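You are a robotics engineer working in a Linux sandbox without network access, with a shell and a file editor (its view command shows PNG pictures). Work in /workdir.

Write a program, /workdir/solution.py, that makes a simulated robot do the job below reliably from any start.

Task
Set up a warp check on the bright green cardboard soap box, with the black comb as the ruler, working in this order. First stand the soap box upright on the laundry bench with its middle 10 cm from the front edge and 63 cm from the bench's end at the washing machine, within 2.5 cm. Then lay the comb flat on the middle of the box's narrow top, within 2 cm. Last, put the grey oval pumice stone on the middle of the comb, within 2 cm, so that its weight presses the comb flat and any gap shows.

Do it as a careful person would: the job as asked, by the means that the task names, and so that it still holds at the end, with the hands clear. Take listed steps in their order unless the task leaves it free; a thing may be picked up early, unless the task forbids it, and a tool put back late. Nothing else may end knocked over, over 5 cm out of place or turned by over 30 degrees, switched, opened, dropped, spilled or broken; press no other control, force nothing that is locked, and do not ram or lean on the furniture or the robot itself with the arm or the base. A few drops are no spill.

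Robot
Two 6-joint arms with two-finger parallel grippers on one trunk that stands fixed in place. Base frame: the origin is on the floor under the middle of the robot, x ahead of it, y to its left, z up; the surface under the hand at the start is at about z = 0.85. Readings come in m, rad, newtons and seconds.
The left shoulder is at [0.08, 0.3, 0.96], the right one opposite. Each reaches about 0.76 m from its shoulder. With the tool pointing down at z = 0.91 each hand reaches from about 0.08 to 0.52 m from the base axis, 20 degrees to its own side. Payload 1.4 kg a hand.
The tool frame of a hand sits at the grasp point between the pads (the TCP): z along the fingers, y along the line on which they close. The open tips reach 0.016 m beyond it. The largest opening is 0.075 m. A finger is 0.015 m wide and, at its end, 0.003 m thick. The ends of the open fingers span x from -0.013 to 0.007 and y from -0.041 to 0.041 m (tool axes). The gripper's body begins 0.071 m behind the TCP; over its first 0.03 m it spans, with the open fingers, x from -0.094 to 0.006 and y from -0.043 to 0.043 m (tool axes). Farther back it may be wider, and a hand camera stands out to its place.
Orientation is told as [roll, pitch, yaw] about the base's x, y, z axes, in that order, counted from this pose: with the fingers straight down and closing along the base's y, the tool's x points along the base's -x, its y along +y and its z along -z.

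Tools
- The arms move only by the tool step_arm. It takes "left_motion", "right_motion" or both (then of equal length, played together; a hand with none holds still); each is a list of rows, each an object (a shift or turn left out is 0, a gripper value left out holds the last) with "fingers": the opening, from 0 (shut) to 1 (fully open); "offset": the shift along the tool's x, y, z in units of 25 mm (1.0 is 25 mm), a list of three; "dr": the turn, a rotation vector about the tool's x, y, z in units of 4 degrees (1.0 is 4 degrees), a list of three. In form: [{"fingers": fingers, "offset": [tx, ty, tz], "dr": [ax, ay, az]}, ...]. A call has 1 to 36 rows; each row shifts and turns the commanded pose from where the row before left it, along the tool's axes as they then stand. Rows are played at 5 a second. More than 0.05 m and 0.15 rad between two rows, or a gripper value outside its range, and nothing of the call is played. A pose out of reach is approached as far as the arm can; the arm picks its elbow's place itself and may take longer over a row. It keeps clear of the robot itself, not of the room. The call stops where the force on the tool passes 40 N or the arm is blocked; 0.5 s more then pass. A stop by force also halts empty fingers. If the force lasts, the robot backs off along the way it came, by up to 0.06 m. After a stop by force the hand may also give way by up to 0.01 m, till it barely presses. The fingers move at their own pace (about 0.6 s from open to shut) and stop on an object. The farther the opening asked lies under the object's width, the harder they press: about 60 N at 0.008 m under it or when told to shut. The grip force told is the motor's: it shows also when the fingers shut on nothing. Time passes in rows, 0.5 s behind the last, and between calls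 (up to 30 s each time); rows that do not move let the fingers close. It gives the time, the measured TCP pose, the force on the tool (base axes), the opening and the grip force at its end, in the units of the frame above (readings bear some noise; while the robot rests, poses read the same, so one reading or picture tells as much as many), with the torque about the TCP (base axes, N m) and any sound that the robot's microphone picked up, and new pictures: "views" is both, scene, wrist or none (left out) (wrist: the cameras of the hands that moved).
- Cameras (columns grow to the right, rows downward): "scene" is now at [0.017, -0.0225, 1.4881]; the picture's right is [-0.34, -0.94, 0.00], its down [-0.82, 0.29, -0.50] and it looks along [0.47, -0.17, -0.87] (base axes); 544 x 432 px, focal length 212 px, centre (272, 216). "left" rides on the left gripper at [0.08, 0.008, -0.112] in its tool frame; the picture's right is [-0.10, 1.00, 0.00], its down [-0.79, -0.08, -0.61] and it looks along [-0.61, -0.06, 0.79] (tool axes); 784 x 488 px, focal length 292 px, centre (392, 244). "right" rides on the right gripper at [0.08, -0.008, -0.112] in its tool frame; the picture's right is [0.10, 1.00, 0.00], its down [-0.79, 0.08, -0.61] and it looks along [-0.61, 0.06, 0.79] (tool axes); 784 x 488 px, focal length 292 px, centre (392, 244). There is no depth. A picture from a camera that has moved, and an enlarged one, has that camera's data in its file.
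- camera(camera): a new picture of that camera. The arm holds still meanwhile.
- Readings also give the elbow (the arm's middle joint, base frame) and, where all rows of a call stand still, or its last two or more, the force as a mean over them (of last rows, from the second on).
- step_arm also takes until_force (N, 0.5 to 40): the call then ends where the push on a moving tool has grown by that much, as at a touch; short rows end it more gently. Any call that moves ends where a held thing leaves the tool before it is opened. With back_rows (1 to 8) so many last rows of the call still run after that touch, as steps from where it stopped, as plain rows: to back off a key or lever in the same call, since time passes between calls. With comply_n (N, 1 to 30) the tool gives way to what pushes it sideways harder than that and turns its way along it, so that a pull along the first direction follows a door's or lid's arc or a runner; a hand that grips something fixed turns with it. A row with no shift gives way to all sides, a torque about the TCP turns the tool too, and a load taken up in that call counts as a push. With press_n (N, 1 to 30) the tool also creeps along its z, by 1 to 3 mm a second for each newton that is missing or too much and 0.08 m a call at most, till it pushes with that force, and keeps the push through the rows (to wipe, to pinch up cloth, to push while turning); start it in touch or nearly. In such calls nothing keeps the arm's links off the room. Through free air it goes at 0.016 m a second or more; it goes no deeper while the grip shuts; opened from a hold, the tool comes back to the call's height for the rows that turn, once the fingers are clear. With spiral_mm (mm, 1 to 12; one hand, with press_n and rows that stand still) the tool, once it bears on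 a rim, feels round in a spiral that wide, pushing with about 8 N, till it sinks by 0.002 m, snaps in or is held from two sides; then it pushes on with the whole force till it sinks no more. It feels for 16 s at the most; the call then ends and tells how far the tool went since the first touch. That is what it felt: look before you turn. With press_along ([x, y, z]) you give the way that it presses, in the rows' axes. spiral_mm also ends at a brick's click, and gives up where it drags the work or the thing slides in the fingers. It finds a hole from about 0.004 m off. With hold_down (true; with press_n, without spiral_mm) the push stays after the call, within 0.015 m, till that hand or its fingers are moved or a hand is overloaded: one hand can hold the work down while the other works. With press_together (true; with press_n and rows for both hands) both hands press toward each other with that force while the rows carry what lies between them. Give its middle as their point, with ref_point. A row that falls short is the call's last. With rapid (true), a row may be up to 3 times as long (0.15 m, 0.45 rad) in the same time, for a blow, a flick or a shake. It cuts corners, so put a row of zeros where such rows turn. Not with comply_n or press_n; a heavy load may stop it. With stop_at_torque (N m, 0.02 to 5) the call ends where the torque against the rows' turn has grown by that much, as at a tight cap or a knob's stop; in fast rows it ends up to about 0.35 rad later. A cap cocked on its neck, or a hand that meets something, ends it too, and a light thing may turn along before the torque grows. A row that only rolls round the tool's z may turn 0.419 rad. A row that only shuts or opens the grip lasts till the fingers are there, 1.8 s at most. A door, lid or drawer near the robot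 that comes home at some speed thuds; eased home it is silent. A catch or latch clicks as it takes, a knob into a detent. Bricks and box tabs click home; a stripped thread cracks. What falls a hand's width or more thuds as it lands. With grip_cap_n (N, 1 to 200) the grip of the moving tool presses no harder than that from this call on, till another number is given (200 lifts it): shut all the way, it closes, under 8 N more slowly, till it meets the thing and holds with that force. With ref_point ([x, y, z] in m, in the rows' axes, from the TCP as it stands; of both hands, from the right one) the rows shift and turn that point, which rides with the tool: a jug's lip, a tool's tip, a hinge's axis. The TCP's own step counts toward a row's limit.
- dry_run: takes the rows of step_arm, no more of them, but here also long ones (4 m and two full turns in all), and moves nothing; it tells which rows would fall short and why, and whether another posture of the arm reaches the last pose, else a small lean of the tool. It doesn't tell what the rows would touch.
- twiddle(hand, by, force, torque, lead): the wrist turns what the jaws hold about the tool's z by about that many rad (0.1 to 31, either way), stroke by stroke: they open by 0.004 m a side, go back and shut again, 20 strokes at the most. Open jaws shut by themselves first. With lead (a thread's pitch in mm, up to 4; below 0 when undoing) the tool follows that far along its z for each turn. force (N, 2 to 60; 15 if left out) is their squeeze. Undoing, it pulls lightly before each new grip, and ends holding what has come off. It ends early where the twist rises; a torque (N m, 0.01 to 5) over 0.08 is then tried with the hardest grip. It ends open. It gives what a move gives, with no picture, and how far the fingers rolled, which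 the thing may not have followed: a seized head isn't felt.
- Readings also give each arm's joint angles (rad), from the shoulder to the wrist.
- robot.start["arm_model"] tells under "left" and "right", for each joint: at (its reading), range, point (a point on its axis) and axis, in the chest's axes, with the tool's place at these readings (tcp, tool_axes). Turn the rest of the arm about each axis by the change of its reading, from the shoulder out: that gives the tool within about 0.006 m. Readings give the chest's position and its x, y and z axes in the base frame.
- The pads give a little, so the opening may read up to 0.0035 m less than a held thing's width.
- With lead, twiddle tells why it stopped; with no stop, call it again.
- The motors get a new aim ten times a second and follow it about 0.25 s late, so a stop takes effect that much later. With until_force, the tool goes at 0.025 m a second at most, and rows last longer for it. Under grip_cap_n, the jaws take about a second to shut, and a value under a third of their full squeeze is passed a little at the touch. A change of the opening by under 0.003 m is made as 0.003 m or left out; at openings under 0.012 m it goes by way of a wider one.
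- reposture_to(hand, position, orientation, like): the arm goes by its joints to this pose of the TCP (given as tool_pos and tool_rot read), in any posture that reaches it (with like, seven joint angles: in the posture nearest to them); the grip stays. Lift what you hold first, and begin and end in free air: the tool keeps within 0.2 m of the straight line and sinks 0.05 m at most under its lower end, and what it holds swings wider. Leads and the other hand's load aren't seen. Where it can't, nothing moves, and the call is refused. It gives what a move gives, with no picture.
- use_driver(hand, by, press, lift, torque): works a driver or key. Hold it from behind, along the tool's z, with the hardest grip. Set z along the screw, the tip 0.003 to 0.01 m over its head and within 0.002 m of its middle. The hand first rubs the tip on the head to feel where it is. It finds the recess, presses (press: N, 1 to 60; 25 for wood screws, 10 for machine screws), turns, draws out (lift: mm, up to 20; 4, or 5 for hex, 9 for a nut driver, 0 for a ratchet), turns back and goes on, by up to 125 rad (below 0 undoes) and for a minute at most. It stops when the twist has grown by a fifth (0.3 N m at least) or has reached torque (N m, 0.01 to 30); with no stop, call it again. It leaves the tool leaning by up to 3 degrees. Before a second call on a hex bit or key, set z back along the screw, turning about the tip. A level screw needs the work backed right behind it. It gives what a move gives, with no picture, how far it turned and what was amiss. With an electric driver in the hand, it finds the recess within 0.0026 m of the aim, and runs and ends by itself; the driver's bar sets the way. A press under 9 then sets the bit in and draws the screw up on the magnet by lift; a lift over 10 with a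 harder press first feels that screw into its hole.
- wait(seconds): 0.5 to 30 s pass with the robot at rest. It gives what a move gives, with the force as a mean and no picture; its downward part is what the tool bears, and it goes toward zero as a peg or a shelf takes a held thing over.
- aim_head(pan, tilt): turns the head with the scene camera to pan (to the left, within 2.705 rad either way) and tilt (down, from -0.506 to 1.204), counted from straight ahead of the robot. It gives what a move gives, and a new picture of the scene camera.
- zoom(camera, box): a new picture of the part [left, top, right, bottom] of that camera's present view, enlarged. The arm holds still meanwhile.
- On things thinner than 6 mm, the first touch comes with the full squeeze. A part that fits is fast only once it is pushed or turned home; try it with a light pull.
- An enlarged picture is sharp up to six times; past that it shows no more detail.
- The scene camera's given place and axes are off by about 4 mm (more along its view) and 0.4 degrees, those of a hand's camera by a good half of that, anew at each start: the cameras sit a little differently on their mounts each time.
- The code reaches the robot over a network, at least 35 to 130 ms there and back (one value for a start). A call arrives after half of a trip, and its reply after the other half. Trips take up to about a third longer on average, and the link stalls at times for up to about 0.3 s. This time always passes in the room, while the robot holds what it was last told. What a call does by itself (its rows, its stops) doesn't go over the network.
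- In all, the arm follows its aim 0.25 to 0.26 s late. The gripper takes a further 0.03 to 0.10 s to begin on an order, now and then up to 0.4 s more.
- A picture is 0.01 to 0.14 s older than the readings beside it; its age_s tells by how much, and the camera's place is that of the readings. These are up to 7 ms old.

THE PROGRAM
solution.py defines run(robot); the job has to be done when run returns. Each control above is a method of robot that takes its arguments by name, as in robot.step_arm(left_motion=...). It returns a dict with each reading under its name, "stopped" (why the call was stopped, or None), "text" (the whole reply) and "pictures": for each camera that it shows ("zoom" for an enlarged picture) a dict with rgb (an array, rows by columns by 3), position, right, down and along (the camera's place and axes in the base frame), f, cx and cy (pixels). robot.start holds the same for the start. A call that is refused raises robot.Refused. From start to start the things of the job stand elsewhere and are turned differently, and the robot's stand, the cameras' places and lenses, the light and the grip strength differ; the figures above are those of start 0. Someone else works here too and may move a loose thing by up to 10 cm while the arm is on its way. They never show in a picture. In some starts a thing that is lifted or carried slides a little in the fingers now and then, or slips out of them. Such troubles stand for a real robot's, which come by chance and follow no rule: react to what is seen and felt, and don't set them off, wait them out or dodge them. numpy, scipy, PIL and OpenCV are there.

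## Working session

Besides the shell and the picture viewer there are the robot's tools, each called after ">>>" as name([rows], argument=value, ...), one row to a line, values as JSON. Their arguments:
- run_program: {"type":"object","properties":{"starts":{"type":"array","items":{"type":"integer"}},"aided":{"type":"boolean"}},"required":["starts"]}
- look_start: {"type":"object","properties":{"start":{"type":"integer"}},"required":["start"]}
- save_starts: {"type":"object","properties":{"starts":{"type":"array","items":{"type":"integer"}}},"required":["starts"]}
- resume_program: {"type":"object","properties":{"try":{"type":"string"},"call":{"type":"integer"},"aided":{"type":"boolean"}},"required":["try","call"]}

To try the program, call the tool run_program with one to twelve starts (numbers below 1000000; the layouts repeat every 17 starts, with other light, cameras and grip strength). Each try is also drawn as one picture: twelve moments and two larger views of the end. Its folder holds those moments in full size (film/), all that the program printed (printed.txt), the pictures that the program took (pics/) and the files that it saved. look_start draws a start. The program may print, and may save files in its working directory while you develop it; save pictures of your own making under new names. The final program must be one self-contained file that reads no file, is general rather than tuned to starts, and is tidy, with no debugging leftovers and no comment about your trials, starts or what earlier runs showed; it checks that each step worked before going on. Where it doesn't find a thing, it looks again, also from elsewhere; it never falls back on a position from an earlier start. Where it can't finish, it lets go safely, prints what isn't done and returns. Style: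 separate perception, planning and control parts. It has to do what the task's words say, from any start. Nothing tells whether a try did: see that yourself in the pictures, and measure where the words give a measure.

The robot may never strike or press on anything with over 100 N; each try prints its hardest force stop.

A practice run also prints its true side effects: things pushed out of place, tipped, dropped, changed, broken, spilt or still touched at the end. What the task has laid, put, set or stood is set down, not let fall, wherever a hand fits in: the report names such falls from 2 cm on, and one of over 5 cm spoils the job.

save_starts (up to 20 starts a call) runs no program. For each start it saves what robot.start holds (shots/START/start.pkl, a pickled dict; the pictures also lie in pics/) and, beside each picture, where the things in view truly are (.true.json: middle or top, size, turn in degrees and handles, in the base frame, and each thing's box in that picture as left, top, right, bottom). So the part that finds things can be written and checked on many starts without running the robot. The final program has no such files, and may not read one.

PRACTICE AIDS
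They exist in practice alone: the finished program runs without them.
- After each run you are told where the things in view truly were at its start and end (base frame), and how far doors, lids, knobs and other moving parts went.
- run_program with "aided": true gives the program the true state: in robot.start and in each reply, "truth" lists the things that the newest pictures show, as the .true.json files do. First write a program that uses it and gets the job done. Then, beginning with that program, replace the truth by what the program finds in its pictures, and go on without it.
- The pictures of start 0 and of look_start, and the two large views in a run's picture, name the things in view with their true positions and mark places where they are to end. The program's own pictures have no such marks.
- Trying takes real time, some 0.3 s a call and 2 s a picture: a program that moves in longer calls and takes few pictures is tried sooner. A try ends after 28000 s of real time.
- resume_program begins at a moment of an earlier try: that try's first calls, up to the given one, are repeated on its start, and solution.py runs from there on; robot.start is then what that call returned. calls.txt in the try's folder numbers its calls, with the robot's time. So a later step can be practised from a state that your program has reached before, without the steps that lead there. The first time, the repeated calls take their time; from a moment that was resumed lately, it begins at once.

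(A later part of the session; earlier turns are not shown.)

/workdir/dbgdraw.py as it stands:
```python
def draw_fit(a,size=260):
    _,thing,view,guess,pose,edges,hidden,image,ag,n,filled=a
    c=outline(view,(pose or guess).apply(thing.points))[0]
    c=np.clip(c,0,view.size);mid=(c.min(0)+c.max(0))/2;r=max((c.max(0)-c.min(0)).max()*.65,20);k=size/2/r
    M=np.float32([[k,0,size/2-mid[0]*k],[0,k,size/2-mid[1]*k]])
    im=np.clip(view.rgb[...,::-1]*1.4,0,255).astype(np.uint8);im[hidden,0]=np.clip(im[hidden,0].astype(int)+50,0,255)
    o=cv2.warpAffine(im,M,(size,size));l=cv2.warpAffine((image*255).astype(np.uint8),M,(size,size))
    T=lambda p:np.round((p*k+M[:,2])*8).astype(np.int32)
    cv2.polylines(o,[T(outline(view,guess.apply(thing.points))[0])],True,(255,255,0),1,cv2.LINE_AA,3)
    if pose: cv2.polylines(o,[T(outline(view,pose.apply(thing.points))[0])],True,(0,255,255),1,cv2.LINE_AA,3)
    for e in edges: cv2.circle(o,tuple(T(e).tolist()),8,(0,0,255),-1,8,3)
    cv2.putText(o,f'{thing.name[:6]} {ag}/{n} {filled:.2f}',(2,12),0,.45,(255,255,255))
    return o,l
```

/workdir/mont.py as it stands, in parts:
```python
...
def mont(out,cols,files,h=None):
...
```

```bash
cd /workdir && ls runs/015_start61 runs/015_start61/film; ls runs/015_start61/pics | grep png | tr '\n' ' '; cat runs/015_start61/printed.txt | head -8; cat mont.py lib.py
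```

```text
runs/015_start61:
calls.txt
film
film.png
pics
printed.txt
solution.py

runs/015_start61/film:
00_0s.png
01_17s.png
02_47s.png
03_74s.png
04_97s.png
05_126s.png
06_177s.png
07_221s.png
08_281s.png
09_359s.png
10_506s.png
11_589s.png
000_left.png 000_right.png 000_scene.png 001_right.png 002_left.png 006_scene.png 007_zoom.png 008_scene.png 009_zoom.png 010_scene.png 011_zoom.png 012_scene.png 013_zoom.png 014_scene.png 015_zoom.png 016_zoom.png 017_scene.png 018_zoom.png 019_zoom.png 020_zoom.png 021_zoom.png 022_zoom.png 023_zoom.png 025_zoom.png 026_zoom.png 027_zoom.png 028_zoom.png 029_right.png 031_right.png 032_right.png 034_right.png 035_right.png 037_right.png 038_right.png 039_right.png 041_right.png 042_right.png 048_zoom.png 049_zoom.png 050_zoom.png 051_zoom.png 052_right.png 054_right.png 055_right.png 060_right.png 062_right.png 068_zoom.png 069_zoom.png 070_zoom.png 071_zoom.png 072_zoom.png 073_zoom.png 074_right.png 076_right.png 077_right.png 080_right.png 081_right.png 082_right.png 084_right.png 085_right.png 086_right.png 091_zoom.png 092_zoom.png 093_zoom.png 095_zoom.png 096_right.png 098_right.png 099_right.png 104_right.png 105_right.png 111_zoom.png 112_zoom.png 113_zoom.png 114_zoom.png 115_zoom.png 116_zoom.png 117_zoom.png 118_right.png 120_right.png 121_right.png 123_right.png 125_right.png 130_zoom.png 131_zoom.png 132_zoom.png 133_zoom.png 134_zoom.png 135_zoom.png 136_zoom.png 137_right.png 138_right.png 140_right.png 142_right.png 143_right.png 144_right.png 146_right.png 147_right.png 148_right.png 149_right.png 150_right.png 151_right.png 153_right.png 154_right.png 155_right.png 156_right.png 157_right.png 158_right.png 160_right.png 161_right.png 162_right.png 168_zoom.png 169_zoom.png 170_zoom.png 171_zoom.png 172_zoom.png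 173_zoom.png 174_right.png 176_right.png 179_right.png 181_left.png 183_left.png 184_left.png 188_left.png 189_left.png 190_left.png 192_left.png 193_left.png 194_left.png 195_left.png 199_zoom.png 200_zoom.png 201_zoom.png 202_zoom.png 203_right.png 208_zoom.png 209_zoom.png 210_zoom.png 211_zoom.png 212_right.png 217_zoom.png 218_zoom.png 219_zoom.png 220_zoom.png 221_right.png 225_zoom.png 226_zoom.png 227_zoom.png 228_zoom.png 229_right.png 234_zoom.png 235_zoom.png 236_zoom.png 237_zoom.png 238_right.png 242_zoom.png 243_zoom.png 244_zoom.png 245_zoom.png 246_right.png 251_zoom.png 252_zoom.png 253_zoom.png 254_zoom.png 255_right.png 259_zoom.png 260_zoom.png 261_zoom.png 263_zoom.png 264_right.png 268_zoom.png 269_zoom.png 270_zoom.png 271_zoom.png 272_right.png 277_zoom.png 278_zoom.png 279_zoom.png 280_zoom.png 281_right.png 285_zoom.png 286_zoom.png 287_zoom.png 288_zoom.png 289_right.png 294_zoom.png 295_zoom.png 296_zoom.png 297_zoom.png 298_right.png 302_zoom.png 303_zoom.png 304_zoom.png 305_zoom.png 306_right.png 311_zoom.png 312_zoom.png 313_zoom.png 314_zoom.png 315_right.png 319_zoom.png 320_zoom.png 321_zoom.png 322_zoom.png 323_right.png 327_zoom.png 328_zoom.png 329_zoom.png 330_zoom.png 332_right.png 336_zoom.png 337_zoom.png 338_zoom.png 339_zoom.png 340_right.png 344_zoom.png 345_zoom.png 346_zoom.png 347_zoom.png Looking again: the right arm stopped: stopped in row 9 (right hand): the held thing left the tool; the commanded pose is now the measured one.
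Looking again: the right arm stopped: stopped in row 9 (right hand): the held thing left the tool; the commanded pose is now the measured one.
Looking again: the right arm stopped: stopped in row 7 (right hand): the held thing left the tool; the commanded pose is now the measured one.
Looking again: the right arm didn't get where it was sent.
Looking again: the soap box is no longer where it was.
Looking again: the soap box is no longer where it was.
Looking again: the soap box is no longer where it was.
Looking again: the soap box is no longer where it was.
import sys,cv2,numpy as np
def mont(out,cols,files,h=None):
    ims=[cv2.imread(f) if isinstance(f,str) else f for f in files]
    if h: ims=[cv2.resize(i,(int(i.shape[1]*h/i.shape[0]),h),interpolation=cv2.INTER_AREA) for i in ims]
    H=max(i.shape[0] for i in ims);W=max(i.shape[1] for i in ims)
    rows=(len(ims)+cols-1)//cols
    a=np.zeros((rows*H,cols*W,3),np.uint8)
    for k,i in enumerate(ims):
        if i.ndim==2: i=np.dstack([i]*3)
        a[k//cols*H:k//cols*H+i.shape[0],k%cols*W:k%cols*W+i.shape[1]]=i
    cv2.imwrite(out,a)
if __name__=='__main__': mont(sys.argv[1],int(sys.argv[2]),sys.argv[3:])
import glob,pickle,json,time,sys
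from mont import mont
TR=[]
def trace(*a): TR.append(a)
for f in sorted(glob.glob('/workdir/src/[a-y]_*.py')): exec(compile(open(f).read(),f,'exec'))
np.set_printoptions(suppress=True,linewidth=200)
def mmdeg(s): return np.r_[s[:3]*1000,np.degrees(s[3:])].round(1)
def truth(s):
    T={}
    for c in ['left','right','scene']:
        for t in json.load(open(f'/workdir/shots/{s%17}/pics/000_{c}.true.json'))['things']: T[t['name']]=t
    return T
def probe(p): return {t:r for t,r,c in pickle.load(open(f'/workdir/runs/{p}/log.pkl','rb'))}
exec(open('/workdir/dbgdraw.py').read())
def fits(run):
    out=[];rgb=None
    for name,png,R,p,f,c,gR,gp,hid,*more in pickle.load(open(f'/workdir/runs/{run}/fits.pkl','rb')):
        if png is not None: rgb=cv2.imdecode(png,1)
        out.append((next(t for t in STACK if t.name==name),View(rgb,Pose(R,p),f,c),Pose(gR,gp),np.unpackbits(hid)[:rgb.shape[0]*rgb.shape[1]].reshape(rgb.shape[:2])>0,*more))
    return out
def crop(view,thing,pose,im,size=260):
    c=np.clip(outline(view,pose.apply(thing.points))[0],0,view.size);mid=(c.min(0)+c.max(0))/2;r=max((c.max(0)-c.min(0)).max()*.75,20);k=size/2/r
    return cv2.warpAffine(im,np.float32([[k,0,size/2-mid[0]*k],[0,k,size/2-mid[1]*k]]),(size,size))

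def refit(F,k,guess=None,spread=None):
    global silhouette,grow
    th,v,g,h,sp,axes,cov=F[k];TR.clear()
    sp=sp if spread is None else spread
    if sp[0]==.02: sp=RESTING
    sp=next((q for q in (RESTING,ROUGH) if np.allclose(q,sp)),sp)
    if not isinstance(cov,float): r=fit_outline(th,v,guess or g,sp,cov,axes);return r,TR[-1]
    _s,_g=silhouette,grow;tag=h.copy()
    silhouette=lambda view,*b:(tag if len(b)==0 else _s(view,*b));grow=lambda m,r:(h if m is tag else _g(m,r))
    try: r=fit_outline(th,v,guess or g,sp,(),axes)
    finally: silhouette,grow=_s,_g
    return r,TR[-1]
def line(t): return f'{t[8]}/{t[9]} f{t[10]:.2f} L{t[11]:.2f}'
def pic(run,name):
    d=json.load(open(f'/workdir/runs/{run}/pics/{name}.json'));d['rgb']=cv2.imread(f'/workdir/runs/{run}/pics/{name}.png')[...,::-1].copy();return View.of(d)
```

```bash
cd /workdir && P=runs/015_start61/pics; python3 - <<'E'
from mont import mont
import cv2
P='/workdir/runs/015_start61/pics/'
def L(n):
    i=cv2.imread(P+n+'.png');cv2.putText(i,n,(10,30),0,1,(0,0,255),2);return i
mont('v/a.png',4,[L(n) for n in '130_zoom 131_zoom 137_right 138_right 140_right 142_right 143_right 144_right 146_right 147_right 148_right 149_right'.split()],h=300)
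mont('v/b.png',4,[L(n) for n in '150_right 151_right 153_right 154_right 155_right 156_right 157_right 158_right 160_right 161_right 162_right 168_zoom'.split()],h=300)
E
wc -l runs/015_start61/calls.txt; cat runs/015_start61/printed.txt | tail -5
```

```text
305 runs/015_start61/calls.txt
Looking again: the soap box is no longer where it was.
Looking again: the soap box is no longer where it was.
Looking again: the soap box is no longer where it was.
Looking again: the soap box is no longer where it was.
Not done: stand the soap box at its place on the bench; lay the comb on the box; put the pumice stone on the comb.
```

View /workdir/v/a.png

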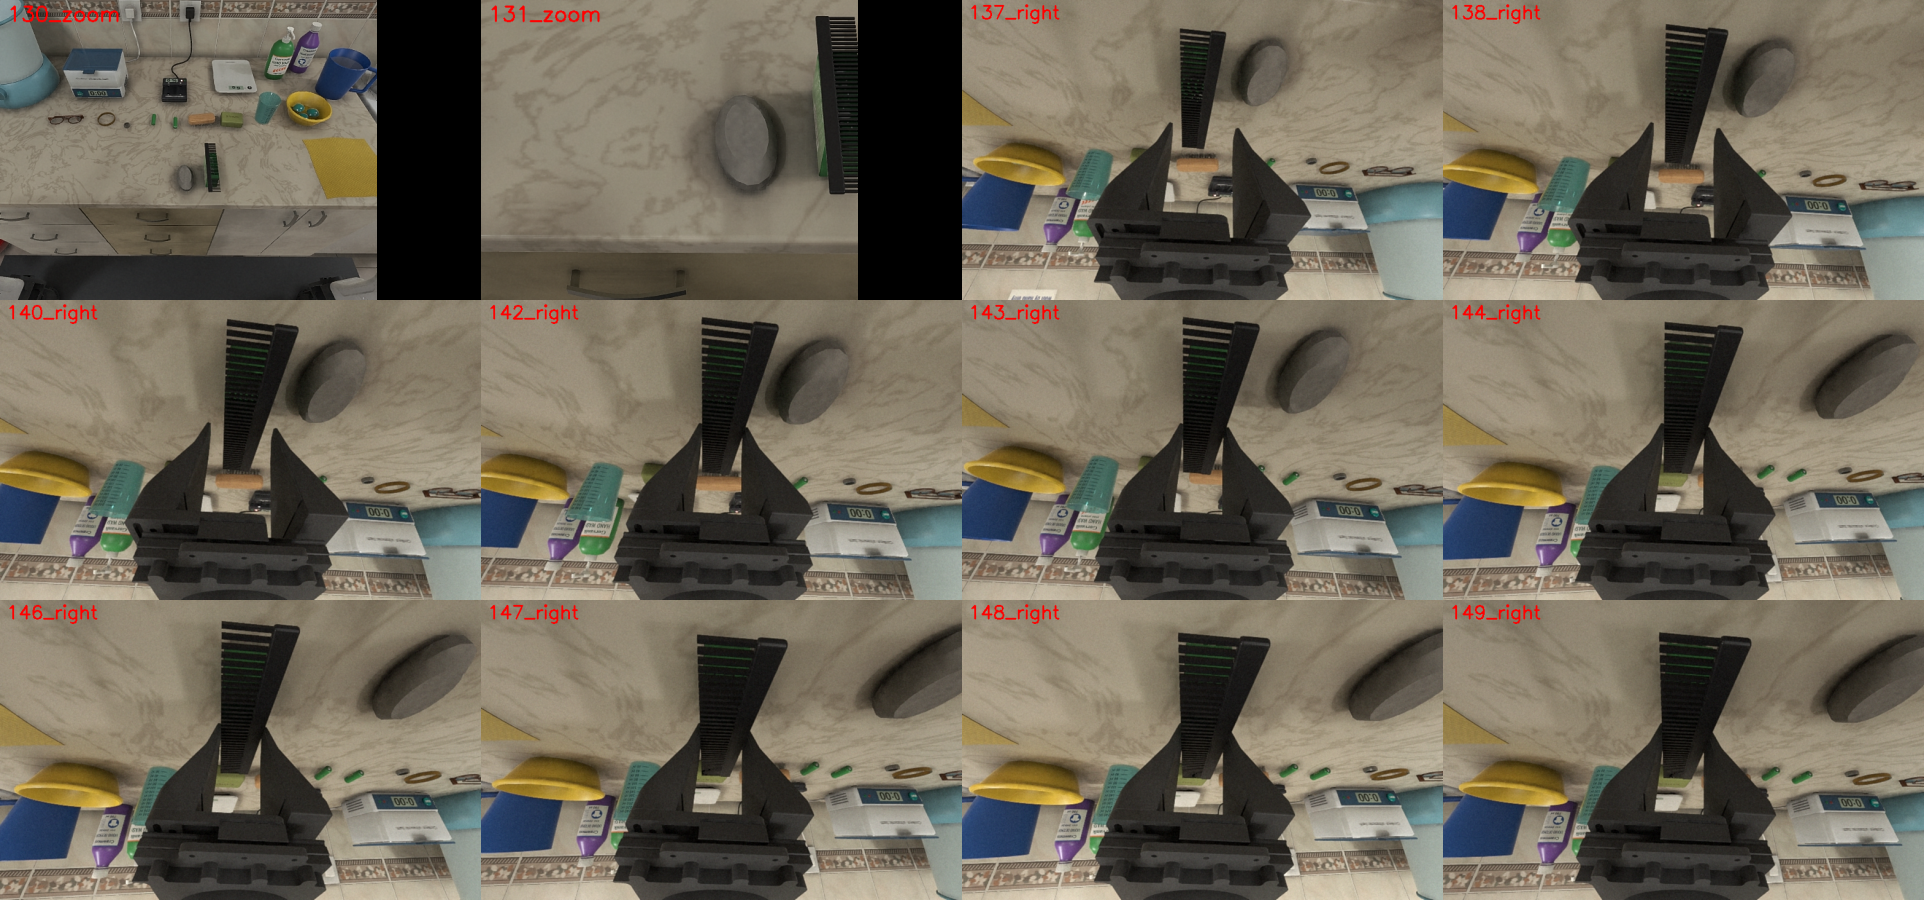

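View /workdir/v/b.png

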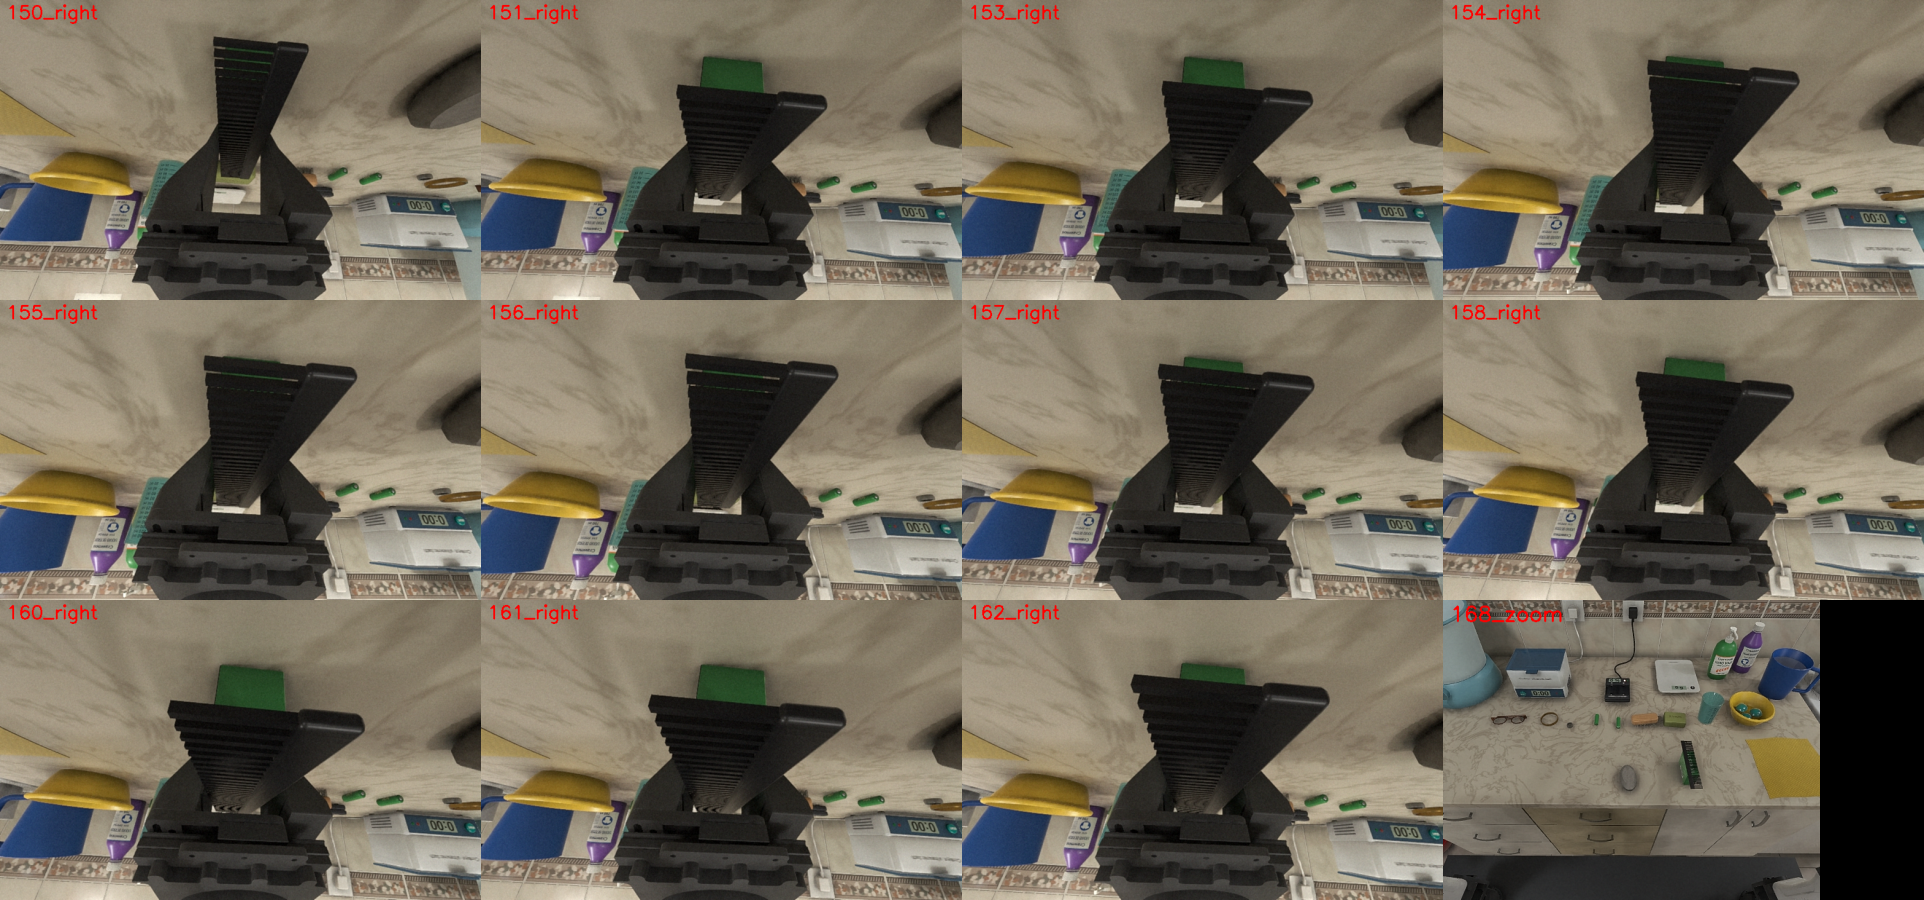

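```bash
cd /workdir; cat src/a_head.py
```

```text
"""Warp check: stand the soap box at its mark, lay the comb on it, weigh it with the pumice.

The head camera maps the veins of the bench top. Matching a hand camera's picture to that
map gives the hand's true pose, which the motor readings miss by some degrees.
"""
import contextlib
import itertools
import math
from collections import Counter, namedtuple
from dataclasses import dataclass, replace

import cv2
import numpy as np
from scipy import linalg, ndimage
from scipy.optimize import least_squares
from scipy.spatial.transform import Rotation


# ======================================================================================
# The job and its geometry (metres, radians, newtons)
# ======================================================================================

BENCH_Z = 0.85
FROM_FRONT = 0.10
FROM_END = 0.63

HANDS = ("right", "left")
MAX_OPENING = 0.075
TOOL_DOWN = np.diag([-1.0, 1.0, -1.0])
UP = np.array([0.0, 0.0, 1.0])


def turn(rotation_vector):
    return Rotation.from_rotvec(rotation_vector).as_matrix()


def turn_of(matrix):
    return Rotation.from_matrix(matrix).as_rotvec()


@dataclass(frozen=True)
class Pose:
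    R: np.ndarray
    p: np.ndarray

    @staticmethod
    def level(x, y, z, yaw):
        return Pose(turn([0, 0, yaw]), np.array([x, y, z], float))

    def __matmul__(self, other):
        return Pose(self.R @ other.R, self.R @ other.p + self.p)

    def inverse(self):
        return Pose(self.R.T, -self.R.T @ self.p)

    def apply(self, points):
        return np.asarray(points) @ self.R.T + self.p

    def shifted(self, shift):
        return Pose(self.R, self.p + shift)

    def nudged(self, step):
        """Shifted by step[:3] and turned in place by step[3:], both in the outer axes."""
        return Pose(turn(step[3:]) @ self.R, self.p + step[:3])

    def step_to(self, other):
        return np.r_[other.p - self.p, turn_of(other.R @ self.R.T)]

    @property
    def yaw(self):
        return np.arctan2(self.R[1, 0], self.R[0, 0])


IDENTITY = Pose(np.eye(3), np.zeros(3))


def block(xs, ys, zs):
    return np.array(list(itertools.product(xs, ys, zs)), float)


@dataclass(frozen=True, eq=False)
class Thing:
    """A convex thing; its x runs along its length and the fingers close along its y."""
    name: str
    size: np.ndarray
    shape: np.ndarray      # corner points, as fractions of the size
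    opening: float         # of the fingers as they come down round it
    tip_height: float      # of the fingertips over its underside
    slack: float           # how far off that place the fingers may close
    grip_force: float
    tolerance: float       # of its place in the stack

    @property
    def points(self):
        return self.shape * self.size

    def rims(self, pose):
        """The bodies whose outlines show: the whole thing, and the dome of a domed one."""
        points = pose.apply(self.points)
        return [points, points[self.shape[:, 2] > 0]] if self.shape is DOMED_OVAL else [points]

    def bottom(self, pose):
        return pose.apply(self.points)[:, 2].min()

    def top(self, pose):
        return pose.apply(self.points)[:, 2].max()


CUBOID = block(*[(-0.5, 0.5)] * 3)
DOMED_OVAL = np.array([(r * np.cos(a), r * np.sin(a), z)
                       for r, z in ((0.43, -0.5), (0.49, -0.27), (0.496, 0.12), (0.34, 0.5))
                       for a in np.linspace(0, 2 * np.pi, 20, endpoint=False)])

BOX = Thing("soap box", np.array([0.085, 0.034, 0.058]), CUBOID,
            opening=0.064, tip_height=0.020, slack=0.005, grip_force=12, tolerance=0.025)
COMB = Thing("comb", np.array([0.166, 0.034, 0.004]), CUBOID,
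             opening=0.050, tip_height=0.0005, slack=0.0012, grip_force=20, tolerance=0.02)
STONE = Thing("pumice stone", np.array([0.086, 0.052, 0.028]), DOMED_OVAL,
              opening=0.075, tip_height=0.003, slack=0.0012, grip_force=20, tolerance=0.02)
STACK = (BOX, COMB, STONE)

TIP = np.array([0.005, 0.0, 0.016])
FINGER_LEAN = np.radians(22)


def tip_marks(opening):
    """The two fingertips, in the tool's axes, as the hand's camera sees them."""
    return np.array([[0.007, side * (opening / 2 + 0.0018), 0.015] for side in (-1, 1)])


def hand_parts(opening):
    """Corner points of the fingers, the rail and the motor in the tool's axes."""
    profile = ((0.007, 0.016, 0.004), (0.001, 0.015, 0.004), (0.009, -0.039, 0.021),
               (-0.040, -0.031, 0.018), (0.010, -0.071, 0.027), (-0.060, -0.071, 0.027))
    fingers = [np.array([(x, side * (opening / 2 + y), z) for x, z, thickness in profile
                         for y in (0, thickness)]) for side in (-1, 1)]
    return fingers + [block((-0.094, 0.010), (-0.055, 0.055), (-0.101, -0.060)),
                      block((-0.080, -0.010), (-0.035, 0.035), (-0.20, -0.10))]


HAND_CAMERA = block((0.068, 0.104), (-0.024, 0.024), (-0.138, -0.102))
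```

```bash
cd /workdir && cat src/c_things.py
```

```text
@dataclass(frozen=True)
class Bench:
    """The top's front corner at the washing machine; x points inward, y along the front."""
    corner: Pose

    @property
    def mark(self):
        return self.corner.apply([FROM_FRONT, FROM_END, 0])

    def depth(self, points):
        """How far points lie behind the front edge."""
        return self.corner.inverse().apply(points)[..., 0]

    def in_work_area(self, point):
        depth, along, _ = self.corner.inverse().apply(point)
        return -0.02 < depth < 0.38 and along > 0 and abs(point[1]) < 0.65


def sample(image, pixels):
    return cv2.remap(image, pixels.astype(np.float32), None, cv2.INTER_LINEAR,
                     borderMode=cv2.BORDER_REPLICATE)


def tones_along(view, frame, xs, ys):
    """The picture's tones on a raster in the level plane of a frame."""
    points = frame.apply(block(xs, ys, [0]).reshape(len(xs), len(ys), 3))
    return tones(sample(blur(view.rgb, 0.7), view.project(points)))


def find_front_edge(view, y_middle):
    """A frame on the innermost long straight line of the bench's front (x inward), or None."""
    xs, ys = np.arange(0.20, 0.55, CELL), np.arange(-0.2, 0.2, 0.003)
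    best = None
    for yaw in np.radians(np.arange(-12, 12.1, 0.2)):
        frame = Pose.level(0, y_middle, BENCH_Z, yaw)
        tone = tones_along(view, frame, xs, ys)
        steps = np.array_split(tone[4:] - tone[:-4], 9, axis=1)
        lines = np.linalg.norm(np.median([part.mean(1) for part in steps], axis=0), axis=1)
        if best is None or (lines ** 2).sum() > (best[0] ** 2).sum():
            best = lines, frame
    lines, frame = best
    trace("front", lines.max(), np.median(lines))  # DEBUG
    if lines.max() < 0.07:
        return None
    last = np.flatnonzero(lines > max(0.06, 0.25 * lines.max()))[-1]
    first = max(last - 6, 0)
    return frame @ IDENTITY.shifted([xs[2 + first + lines[first:last + 1].argmax()], 0, 0])


def find_bench_end(view, front):
    """Follows the front edge to the right, to where the warm top meets the white machine."""
    xs, ys = np.arange(0.06, 0.30, 0.003), np.arange(-0.25, -1.0, -CELL)
    bright, warm, _ = np.median(tones_along(view, front, xs, ys), axis=0).T
    for k in range(25, len(ys) - 70):
        top, beyond = np.median(warm[k - 25:k - 5]), np.median(warm[k + 35:k + 70])
        drops = bright[k - 6:k + 7] - bright[k - 2:k + 11]
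        if 0.1 < top - beyond < 0.5 and drops.argmax() == 4 and drops[4] > 0.15:
            return Bench(front @ IDENTITY.shifted([0, ys[k], 0]))
    return None


# ======================================================================================
# Perception: the things and the fingers
# ======================================================================================


def outline(view, points):
    """A convex body's outline: its pixels, the outward normal of each side, its body points."""
    pixels = view.project(points)
    order = cv2.convexHull(pixels.astype(np.float32), returnPoints=False).ravel()
    sides = pixels[np.roll(order, -1)] - pixels[order]
    normals = sides[:, ::-1] * (1, -1) / np.linalg.norm(sides, axis=1)[:, None]
    return pixels[order], normals, points[order]


def stations(view, points, count):
    """Points of a convex body spread evenly along its outline, with the outline's normals."""
    pixels, normals, corners = outline(view, points)
    lengths = np.r_[0, np.linalg.norm(np.roll(pixels, -1, 0) - pixels, axis=1).cumsum()]
    marks = (np.arange(count) + 0.5) * lengths[-1] / count
    sides = np.searchsorted(lengths, marks) - 1
    ends = np.stack([sides, (sides + 1) % len(corners)])
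    weights = np.abs(lengths[[sides + 1, sides]] - marks)
    weights *= np.array([view.scale(corner) for corner in corners])[ends]
    return (corners[ends] * (weights / weights.sum(0))[..., None]).sum(0), normals[sides]


def outside_by(view, points, pixels):
    """How many pixels each of these lies outside a body's outline."""
    corners, normals, _ = outline(view, points)
    return (pixels @ normals.T - (corners * normals).sum(1)).max(1)


def silhouette(view, *bodies):
    mask = np.zeros(view.rgb.shape[:2], np.uint8)
    for points in bodies:
        corners = np.clip(outline(view, points)[0], -8000, 8000)
        cv2.fillConvexPoly(mask, np.round(corners * 4).astype(np.int32), 1, shift=2)
    return mask > 0


def ramp(values, zero, one):
    return np.clip((values - zero) / (one - zero), 0, 1).astype(np.float32)


def bench_colour(view):
    """The colour of the bench top in a picture that shows the work area."""
    pixels = np.stack(np.meshgrid(*(np.arange(0, n, 4) for n in view.size)), -1)
    x, y, _ = np.moveaxis(view.ground(pixels), -1, 0)
    on_bench = (x > 0.33) & (x < 0.75) & (np.abs(y) < 0.55)
    tone = tones(blur(view.rgb, 1.5)[::4, ::4])
    bright, warm, green = bench_tone(tone[on_bench] if on_bench.sum() > 200
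                                     else tone.reshape(-1, 3))
    return np.exp(bright + np.array([1, 0, -1]) * warm / 2 + np.array([-1, 2, -1]) * green / 3)


def greenness(balanced):
    r, g, b = np.moveaxis(balanced, -1, 0)
    return (g - np.maximum(r, b)) / (g + 0.1)


def likeness(thing, view, near):
    """For each pixel, from 0 to 1, how much it looks like the thing at about that place."""
    per_mm = view.scale(near) * 0.001
    balanced = (view.rgb + 0.5) / bench_colour(view)

    def filled(image, millimetres):
        width = 2 * round(millimetres * per_mm / 2) + 1
        disc = cv2.getStructuringElement(cv2.MORPH_ELLIPSE, (max(width, 3),) * 2)
        return cv2.morphologyEx(image, cv2.MORPH_CLOSE, disc)

    smooth = blur(balanced, 0.8)
    r, g, b = np.moveaxis(smooth, -1, 0)
    if thing is BOX:
        green = ramp(greenness(smooth), 0.03, 0.23)
        lettering = ramp(np.log((g + b) / (2 * r)), 0.04, 0.12)
        return np.maximum(filled(green, 3), filled(green, 16) * lettering)
    not_green = ramp(greenness(smooth), 0.33, 0.03)
    if thing is COMB:
        return filled(ramp(np.maximum(g, r), 0.6, 0.28) * not_green, 4)
    # The stone is only a little cooler in colour than the bench around it.
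    red, _, blue = np.moveaxis(blur(balanced, max(1.2, per_mm)), -1, 0)
    warm = np.log(red / blue)
    plain = (g > 0.6) & (np.abs(warm) < 0.1) & (not_green > 0.8)
    small = [cv2.resize(np.float32(image), None, fx=1 / 8, fy=1 / 8, interpolation=cv2.INTER_AREA)
             for image in (warm * plain, plain)]
    total, count = (blur(image, 5 * per_mm) for image in small)
    warm -= cv2.resize(total / (count + 0.01), tuple(view.size))
    return (ramp(warm, 0, -0.065) * ramp(warm, -0.35, -0.22) * not_green
            * ramp(g, 0.17, 0.26) * ramp(g, 1.15, 1.0))


def greyness(view):
    """For each pixel, from 0 to 1, whether the stone could look so in any light or shade."""
    balanced = blur((view.rgb + 0.5) / bench_colour(view), 1.5)
    r, g, b = np.moveaxis(balanced, -1, 0)
    return (ramp(g, 0.1, 0.2) * ramp(g, 0.98, 0.86) * ramp(greenness(balanced), 0.1, 0.04)
            * ramp(np.abs(np.log(r / b) + 0.04), 0.22, 0.14))


class Edges:
    """How much each place of a picture looks like the rim of a thing that lies about at pose.

    covers are the corner points of the bodies that may hide it.
    """

    def __init__(self, thing, view, pose, covers):
        self.view = view
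        points = pose.apply(thing.points)
        self.per_mm = max(1.0, view.scale(pose.p) * 0.001)
        self.hidden = grow(silhouette(view, *covers), 3)
        self.blind = np.float32(grow(self.hidden, round(2 * self.per_mm)))
        self.blind[[0, -1]] = self.blind[:, [0, -1]] = 1
        self.image = likeness(thing, view, max(points, key=view.scale) if thing is COMB else pose.p)
        sigma = 0.8 * self.per_mm
        self.slope = np.dstack(np.gradient(blur(self.image, sigma))[::-1]) * sigma * 5
        self.contrast = np.zeros_like(self.slope)
        self.foreign = np.zeros_like(self.image)
        if thing is STONE:
            self.foreign = 1 - greyness(view)
            # Its colour fades in the shade, but its rim stays a sharp step in brightness.
            self.slope *= 0.5
            self.contrast = np.dstack(np.gradient(tones(blur(view.rgb, 1.3))[..., 0])[::-1]) / 0.04

    def filled(self, points):
        """The mean likeness within the part of a body's outline that is in sight."""
        inside = silhouette(self.view, points) & ~self.hidden
        return self.image[inside].sum() / max(inside.sum(), 1)

    def strength(self, pixels, normals):
        """About 1 or more on a clear rim with these normals, and whether it is in sight."""
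        slope, contrast = ((sample(image, pixels) * normals).sum(-1)
                           for image in (self.slope, self.contrast))
        return np.maximum(-slope, 0) + np.abs(contrast), sample(self.blind, pixels) == 0

    def scores(self, points, shifts):
        """How well the outline of a body lies on rims, for each of these shifts of the body."""
        places, normals = stations(self.view, points, 72)
        pixels = self.view.project(places + shifts[:, None])
        on, in_sight = self.strength(pixels, normals)
        within = pixels - 3 * self.per_mm * normals
        inside, _ = self.strength(within, normals)
        gains = (np.tanh(on) - 0.4 * np.tanh(inside) - sample(self.foreign, within)) * in_sight
        return gains.sum(1) / (in_sight.sum(1) + 8)

    def nearest(self, points, millimetres):
        """Where the outline is in sight: the rim's pixel, whether it is clear, and the normal."""
        places, normals = stations(self.view, points, 120)
        places = self.view.project(places)
        offsets = np.linspace(-1, 1, 25)
        steps = (offsets * millimetres * self.per_mm)[:, None] * normals[:, None]
        along = normals[:, None, ::-1] * (1, -1) * self.per_mm
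        profiles = np.mean([self.strength(places[:, None] + steps + side * along,
                                          normals[:, None])[0] for side in (-1, 0, 1)], axis=0)
        peaks = profiles == ndimage.maximum_filter1d(profiles, 3)
        peaks[:, [0, -1]] = False
        foreign = sample(self.foreign, places[:, None] + steps - 2 * self.per_mm * normals[:, None])
        ranks = np.tanh(profiles) * peaks * (1 - 0.5 * offsets ** 2) * (1 - foreign)
        rows, best = np.arange(len(places)), ranks.argmax(1)
        in_sight = sample(self.blind, places[None])[0] == 0
        edges = places + steps[rows, best]
        return edges[in_sight], ranks[rows, best][in_sight] > 0.3, normals[in_sight]


# How far a guess may be off: three shifts and three turns.
ROUGH = np.array([0.025, 0.025, 0, 0, 0, 0.45])
RESTING = np.array([0.015, 0.015, 0, 0, 0, 0.2])
JUST_TAKEN = np.array([0.002, 0.001, 0.002, 0.02, 0.02, 0.05])
SINKING = np.array([0.002, 0, 0.021, 0, 0.03, 0])
SWINGING = np.array([0.018, 0, 0.021, 0, 0.45, 0])

# What a fit has to show: the share of its outline that lies on rims, that share on its
# weakest sides, and the mean likeness inside it.
PROOF = {BOX: np.array([0.55, 0.3, 0.4]), COMB: np.array([0.6, 0.45, 0.6]),
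         STONE: np.array([0.75, 0.6, 0.35])}

Fit = namedtuple("Fit", "pose share filled")


def scan(thing, edges, guess, free):
    """The best amounts, on a raster, of the two shifts and the turn that are free."""
    sweeps = np.linalg.norm(free[:3], axis=0) + np.linalg.norm(free[3:], axis=0) * thing.size[0] / 3
    first, second, turns = (np.linspace(-1, 1, 2 * round(sweep / 0.0016) + 1) for sweep in sweeps)
    amounts = block(first, second, [0])
    scores = []
    for amount in turns:
        rims = thing.rims(guess.nudged(free[:, 2] * amount))
        scores.append(np.mean([edges.scores(rim, amounts @ free[:3].T) for rim in rims], axis=0)
                      - 0.06 * np.sqrt((amounts ** 2).sum(1) + amount ** 2))
    row, column = np.unravel_index(np.argmax(scores), np.shape(scores))
    return amounts[column] + (0, 0, turns[row])


def fit_outline(thing, view, guess, spread, covers, axes=np.eye(3)):
    """The thing's Fit near a guess, from its outline; None if the picture doesn't show it.

    spread tells how far the guess may be shifted along the axes and turned about them.
    """
    edges = Edges(thing, view, guess, covers)
    free = np.kron(np.eye(2), axes) @ np.diag(spread)[:, spread > 0]
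    amounts = scan(thing, edges, guess, free) if free.shape[1] == 3 else np.zeros(free.shape[1])

    def rims(values):
        return thing.rims(guess.nudged(free @ values))

    def misfit(values, found):
        gaps = np.concatenate([outside_by(view, rim, pixels[clear]) / edges.per_mm
                               for rim, (pixels, clear, _) in zip(rims(values), found)])
        return np.r_[3 * values, 0.7 * np.sign(gaps) * np.sqrt(np.log1p((gaps / 0.7) ** 2))]

    for millimetres in (3.5, 2.5, 2.5):
        found = [edges.nearest(rim, millimetres) for rim in rims(amounts)]
        amounts = least_squares(misfit, amounts, args=(found,), ftol=1e-4).x
    pose = guess.nudged(free @ amounts)
    (pixels, clear, normals), body = found[0], rims(amounts)[0]
    agrees = clear & (np.abs(outside_by(view, body, pixels)) < 1.8 * edges.per_mm)
    share = agrees.sum() / max(len(agrees), 48)
    # The same share, on the sides of the outline where it is least.
    least = linalg.eigvalsh(*(n.T @ n + np.eye(2) for n in (normals[agrees], normals)))[0]
    filled = edges.filled(body)
    # In the fingers, shade and the light from other things change the colours.
    needed = PROOF[thing] * (1, 1, spread is RESTING or spread is ROUGH)
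    good = ((share, least, filled) >= needed).all()
    trace("fit", thing, view, guess, pose, pixels[clear], edges.hidden, edges.image, agrees.sum(), len(pixels), filled, least, spread, axes, covers, good)  # DEBUG
    return Fit(pose, share, filled) if good else None


def best_fit(fits):
    return max(filter(None, fits), key=lambda fit: fit.share * (1 + fit.filled), default=None)


def fit_held(thing, view, guess, covers):
    """The Fit of a thing in the fingers. It is taken to have swung only on strong evidence."""
    sunk = fit_outline(thing, view, guess, SINKING, covers, guess.R)
    if sunk and sunk.share > 0.88:
        return sunk
    swung = fit_outline(thing, view, guess, SWINGING, covers, guess.R)
    return swung if swung and swung.share > max(0.9, sunk.share + 0.1 if sunk else 0) else sunk


def search(thing, view, bench, covers):
    """Rough poses of whatever has the thing's colour and shape, best first.

    It may lie on the bench, or at the height that it has in the stack.
    """
    hidden = silhouette(view, *covers)
    centre = view.ground(view.centre)
    thin = round(0.22 * thing.size[1] * view.scale(centre))
    mask = (blur(likeness(thing, view, centre), thin / 2) > 0.4) & ~hidden
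    labels, count = ndimage.label(grow(mask, -thin))
    balanced = view.rgb / bench_colour(view)
    raised = sum(other.size[2] for other in STACK[:STACK.index(thing)])
    found = []
    for label, surface in itertools.product(range(1, count + 1), {BENCH_Z, BENCH_Z + raised}):
        blob = grow(labels == label, thin)
        spots = view.ground(np.argwhere(blob)[:, ::-1], surface + thing.size[2] / 2)
        place = np.r_[cv2.minAreaRect(np.float32(spots[:, :2]))[0], spots[0, 2]]
        colour = np.median(balanced[blob], axis=0)
        if (blob.sum() < 80 or not bench.in_work_area(place)
                or thing is BOX and greenness(colour) < 0.25
                or thing is STONE and colour.mean() < 0.42):
            continue
        poses = [Pose.level(*place, yaw) for yaw in np.radians(range(-90, 90, 6))]
        models = [silhouette(view, pose.apply(thing.points)) & ~hidden for pose in poses]
        overlaps = np.array([(model & blob).sum() / (model | blob).sum() for model in models])
        peaks = overlaps == ndimage.maximum_filter1d(overlaps, 5, mode="wrap")
        found += [(overlaps[k], poses[k]) for k in np.flatnonzero(peaks & (overlaps > 0.35))]
    trace("search", thing.name, [round(float(f[0]), 2) for f in found])  # DEBUG
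    return [pose for _, pose in sorted(found, key=lambda trial: -trial[0])]


def find_clutter(view, bench, known):
    """Blocks (pose, size) round all else that lies on the front part of the bench."""
    grid = Grid(0.2, 0.85, -0.6, 0.55)
    rgb, covered = grid.rectify(view)
    depth = bench.depth(grid.points())
    explained = sample(np.float32(grow(silhouette(view, *known), 5)), view.project(grid.points()))
    other = ~bench_like(tones(blur(rgb, 1.5)) - tones(bench_colour(view)))
    other &= covered & (depth > 0.01) & (depth < 0.42) & (explained == 0)
    contours, _ = cv2.findContours(np.uint8(other), cv2.RETR_EXTERNAL, cv2.CHAIN_APPROX_SIMPLE)
    blocks = []
    for contour in contours:
        if cv2.contourArea(contour) > 150:
            middle, sides, angle = cv2.minAreaRect(contour[:, 0, ::-1].copy())
            size = np.r_[sides, min(35, *sides)] * CELL
            x, y, z = grid.points(middle)
            blocks.append((Pose.level(x, y, z + size[2] / 2, np.radians(angle)), size))
    return blocks


def still_there(thing, view, pose, covers):
    """Whether the box or the comb is at this pose, as far as the place is in sight."""
    edges = Edges(thing, view, pose, covers)
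    inside = block(*(np.linspace(-0.42, 0.42, count) for count in (19, 7, 5))) * thing.size
    pixels = view.project(pose.apply(inside))[None]
    seen = sample(edges.image, pixels)[sample(edges.blind, pixels) == 0]
    trace("support", thing.name, seen.mean())  # DEBUG
    if thing is BOX and len(seen) > 0.7 * len(inside):
        fit = fit_outline(thing, view, pose, RESTING, covers)
        return fit is not None and np.linalg.norm(fit.pose.p - pose.p) < 0.006
    return len(seen) == 0 or seen.mean() > 0.65


def looks_bare(view, footprint, covers):
    """Whether the part of a patch of the bench top that is in sight is free of the things."""
    patch = silhouette(view, footprint) & ~grow(silhouette(view, *covers), 8)
    taken = np.max([likeness(thing, view, footprint.mean(0)) for thing in STACK], axis=0) > 0.8
    trace("bare", int(patch.sum()), int((patch & grow(taken, -2)).sum()))  # DEBUG
    return (patch & grow(taken, -2)).sum() < max(0.1 * patch.sum(), 60)


def find_tip(view, guess):
    """The pixel of a fingertip near a guess, or None if it doesn't stand out cleanly."""
    half, fine = 24, 4
    u, v = np.round(guess).astype(int) - half
    grey = view.rgb[v:v + 2 * half + 12, u:u + 2 * half].mean(-1)
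    grey = cv2.resize(blur(grey, 0.6), None, fx=fine, fy=fine, interpolation=cv2.INTER_CUBIC)
    finger, behind = np.percentile(grey, (8, 70))
    labels, _ = ndimage.label(grey < (finger + behind) / 2)
    if behind < 1.8 * finger or not labels[-1].any():
        return None
    blob = labels == np.bincount(labels[-1])[1:].argmax() + 1
    widths = blob.sum(1) / fine
    top = np.argmax(widths >= 2.5)
    if not 2 * fine < top < len(widths) - 13 * fine:
        return None
    if not (7.5 < widths[top + 4 * fine] < 11.2 and 15 < widths[top + 12 * fine] < 20):
        return None
    column = np.flatnonzero(blob[top + 2 * fine]).mean()
    return np.array([u, v]) + (np.array([column, top]) + 0.5) / fine - 0.5


def camera_shift(view, opening):
    """How far a hand's camera sits from its stated place (view in tool axes), or None."""
    marks = tip_marks(opening)
    tips = [find_tip(view, pixel) for pixel in view.project(marks)]
    if any(tip is None for tip in tips):
        return None
    rays = view.rays(tips)
    depths = np.linalg.lstsq(np.c_[-rays[0], rays[1]], marks[1] - marks[0], rcond=None)[0]
    shifts = marks - view.pose.p - rays * depths[:, None]
    return shifts.mean(0) if np.linalg.norm(shifts[0] - shifts[1]) < 0.001 else None
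```

```bash
cd /workdir && python3 - <<'E'
from mont import mont
import cv2
P='/workdir/runs/015_start61/pics/'
def L(n):
    i=cv2.imread(P+n+'.png');cv2.putText(i,n,(10,30),0,1,(0,0,255),2);return i
mont('v/a.png',4,[L(n) for n in '168_zoom 169_zoom 170_zoom 171_zoom 172_zoom 173_zoom 174_right 176_right 179_right 199_zoom 200_zoom 201_zoom 202_zoom 203_right 208_zoom 212_right'.split()],h=300)
E
cat dbgdraw.py; cat t23.py
```

```text
def draw_fit(a,size=260):
    _,thing,view,guess,pose,edges,hidden,image,ag,n,filled=a
    c=outline(view,(pose or guess).apply(thing.points))[0]
    c=np.clip(c,0,view.size);mid=(c.min(0)+c.max(0))/2;r=max((c.max(0)-c.min(0)).max()*.65,20);k=size/2/r
    M=np.float32([[k,0,size/2-mid[0]*k],[0,k,size/2-mid[1]*k]])
    im=np.clip(view.rgb[...,::-1]*1.4,0,255).astype(np.uint8);im[hidden,0]=np.clip(im[hidden,0].astype(int)+50,0,255)
    o=cv2.warpAffine(im,M,(size,size));l=cv2.warpAffine((image*255).astype(np.uint8),M,(size,size))
    T=lambda p:np.round((p*k+M[:,2])*8).astype(np.int32)
    cv2.polylines(o,[T(outline(view,guess.apply(thing.points))[0])],True,(255,255,0),1,cv2.LINE_AA,3)
    if pose: cv2.polylines(o,[T(outline(view,pose.apply(thing.points))[0])],True,(0,255,255),1,cv2.LINE_AA,3)
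    for e in edges: cv2.circle(o,tuple(T(e).tolist()),8,(0,0,255),-1,8,3)
    cv2.putText(o,f'{thing.name[:6]} {ag}/{n} {filled:.2f}',(2,12),0,.45,(255,255,255))
    return o,l
from lib import *
# planner Monte Carlo: one thing is displaced by 5..10 cm just before it is taken
rng=np.random.default_rng(int(sys.argv[1]));N=int(sys.argv[2])
CL={'olive soap bar':(.09,.055,.03),'stain brush':(.09,.04,.035),'dosing cup':(.075,.075,.098),'rechargeable battery':(.05,.014,.014),'reading glasses':(.04,.14,.02),'bangle':(.07,.07,.008),'finger ring':(.02,.02,.008)}
REL={'olive soap bar':(-.05,-.235),'stain brush':(-.055,-.125),'dosing cup':(-.03,-.355),'b1':(-.06,-.031),'b2':(-.045,.049),'reading glasses':(-.045,.375),'bangle':(-.04,.225),'finger ring':(-.07,.145)}
SZ={'olive soap bar':(.055,.09,.03),'stain brush':(.04,.09,.035),'dosing cup':(.075,.075,.098),'b1':(.05,.014,.014),'b2':(.05,.014,.014),'reading glasses':(.04,.14,.02),'bangle':(.07,.07,.008),'finger ring':(.02,.02,.008)}
def setup(s):
    r=pickle.load(open(f'shots/{s}/start.pkl','rb'));T=truth(s)
    R={h:Reach(r['arm_model'][h],np.array(r['chest position'])) for h in HANDS};top=T['laundry bench']['top']
    cl=[(Pose.level(top[0]+REL[n][0],top[1]+REL[n][1],.85+SZ[n][2]/2,0),np.array(SZ[n])) for n in REL]
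    return Planner({h:R[h].margin for h in HANDS}),World(Bench(Pose.level(top[0]-.37,top[1]-.775,.85,0)),{t:Pose(np.eye(3),np.array(T[t.name]['centre'])) for t in STACK},cl)
if __name__=='__main__':
  bad=0;low=0
  for i in range(N):
    s=i%17;P,w=setup(s);victim=STACK[rng.integers(3)];skip=rng.integers(2) if victim is STONE else 0;o=[];moved=None
    for k in range(9):
        th=next((x for x in STACK if w.miss(x)>.01),None)
        if th is None: break
        m=P.next_move(w,th)
        if m is None: o.append('NONE');break
        if m.thing is victim and moved is None:
            if skip: skip-=1
            else:
                for _ in range(200):
                    a=rng.uniform(0,6.283);p=w.poses[victim].shifted(rng.uniform(.05,.1)*np.array([np.cos(a),np.sin(a),0]))
                    if clearance(p.apply(THING_SKIN[victim]),w.blocks(victim)+w.clutter)>float(sys.argv[3]) and w.bench.depth(p.p)>.03: break
                moved=p;w=w.with_thing(victim,p);o.append(f'<{victim.name[:4]}->{p.p[:2].round(3)}>');continue
        o.append(f"{m.hand[0]} {m.thing.name[:4]} t{np.degrees(m.style[0]):.0f} {m.goal.p[:2].round(2)} m{m.merit:.1f}");w=w.with_thing(m.thing,m.goal)
        if m.merit<-4: low+=1
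    if o[-1]=='NONE' or k==8: bad+=1;print(s,' | '.join(o[-3:]),{t.name[:4]:p.p[:2].round(2).tolist() for t,p in w.poses.items()})
  print(bad,low,N)
```

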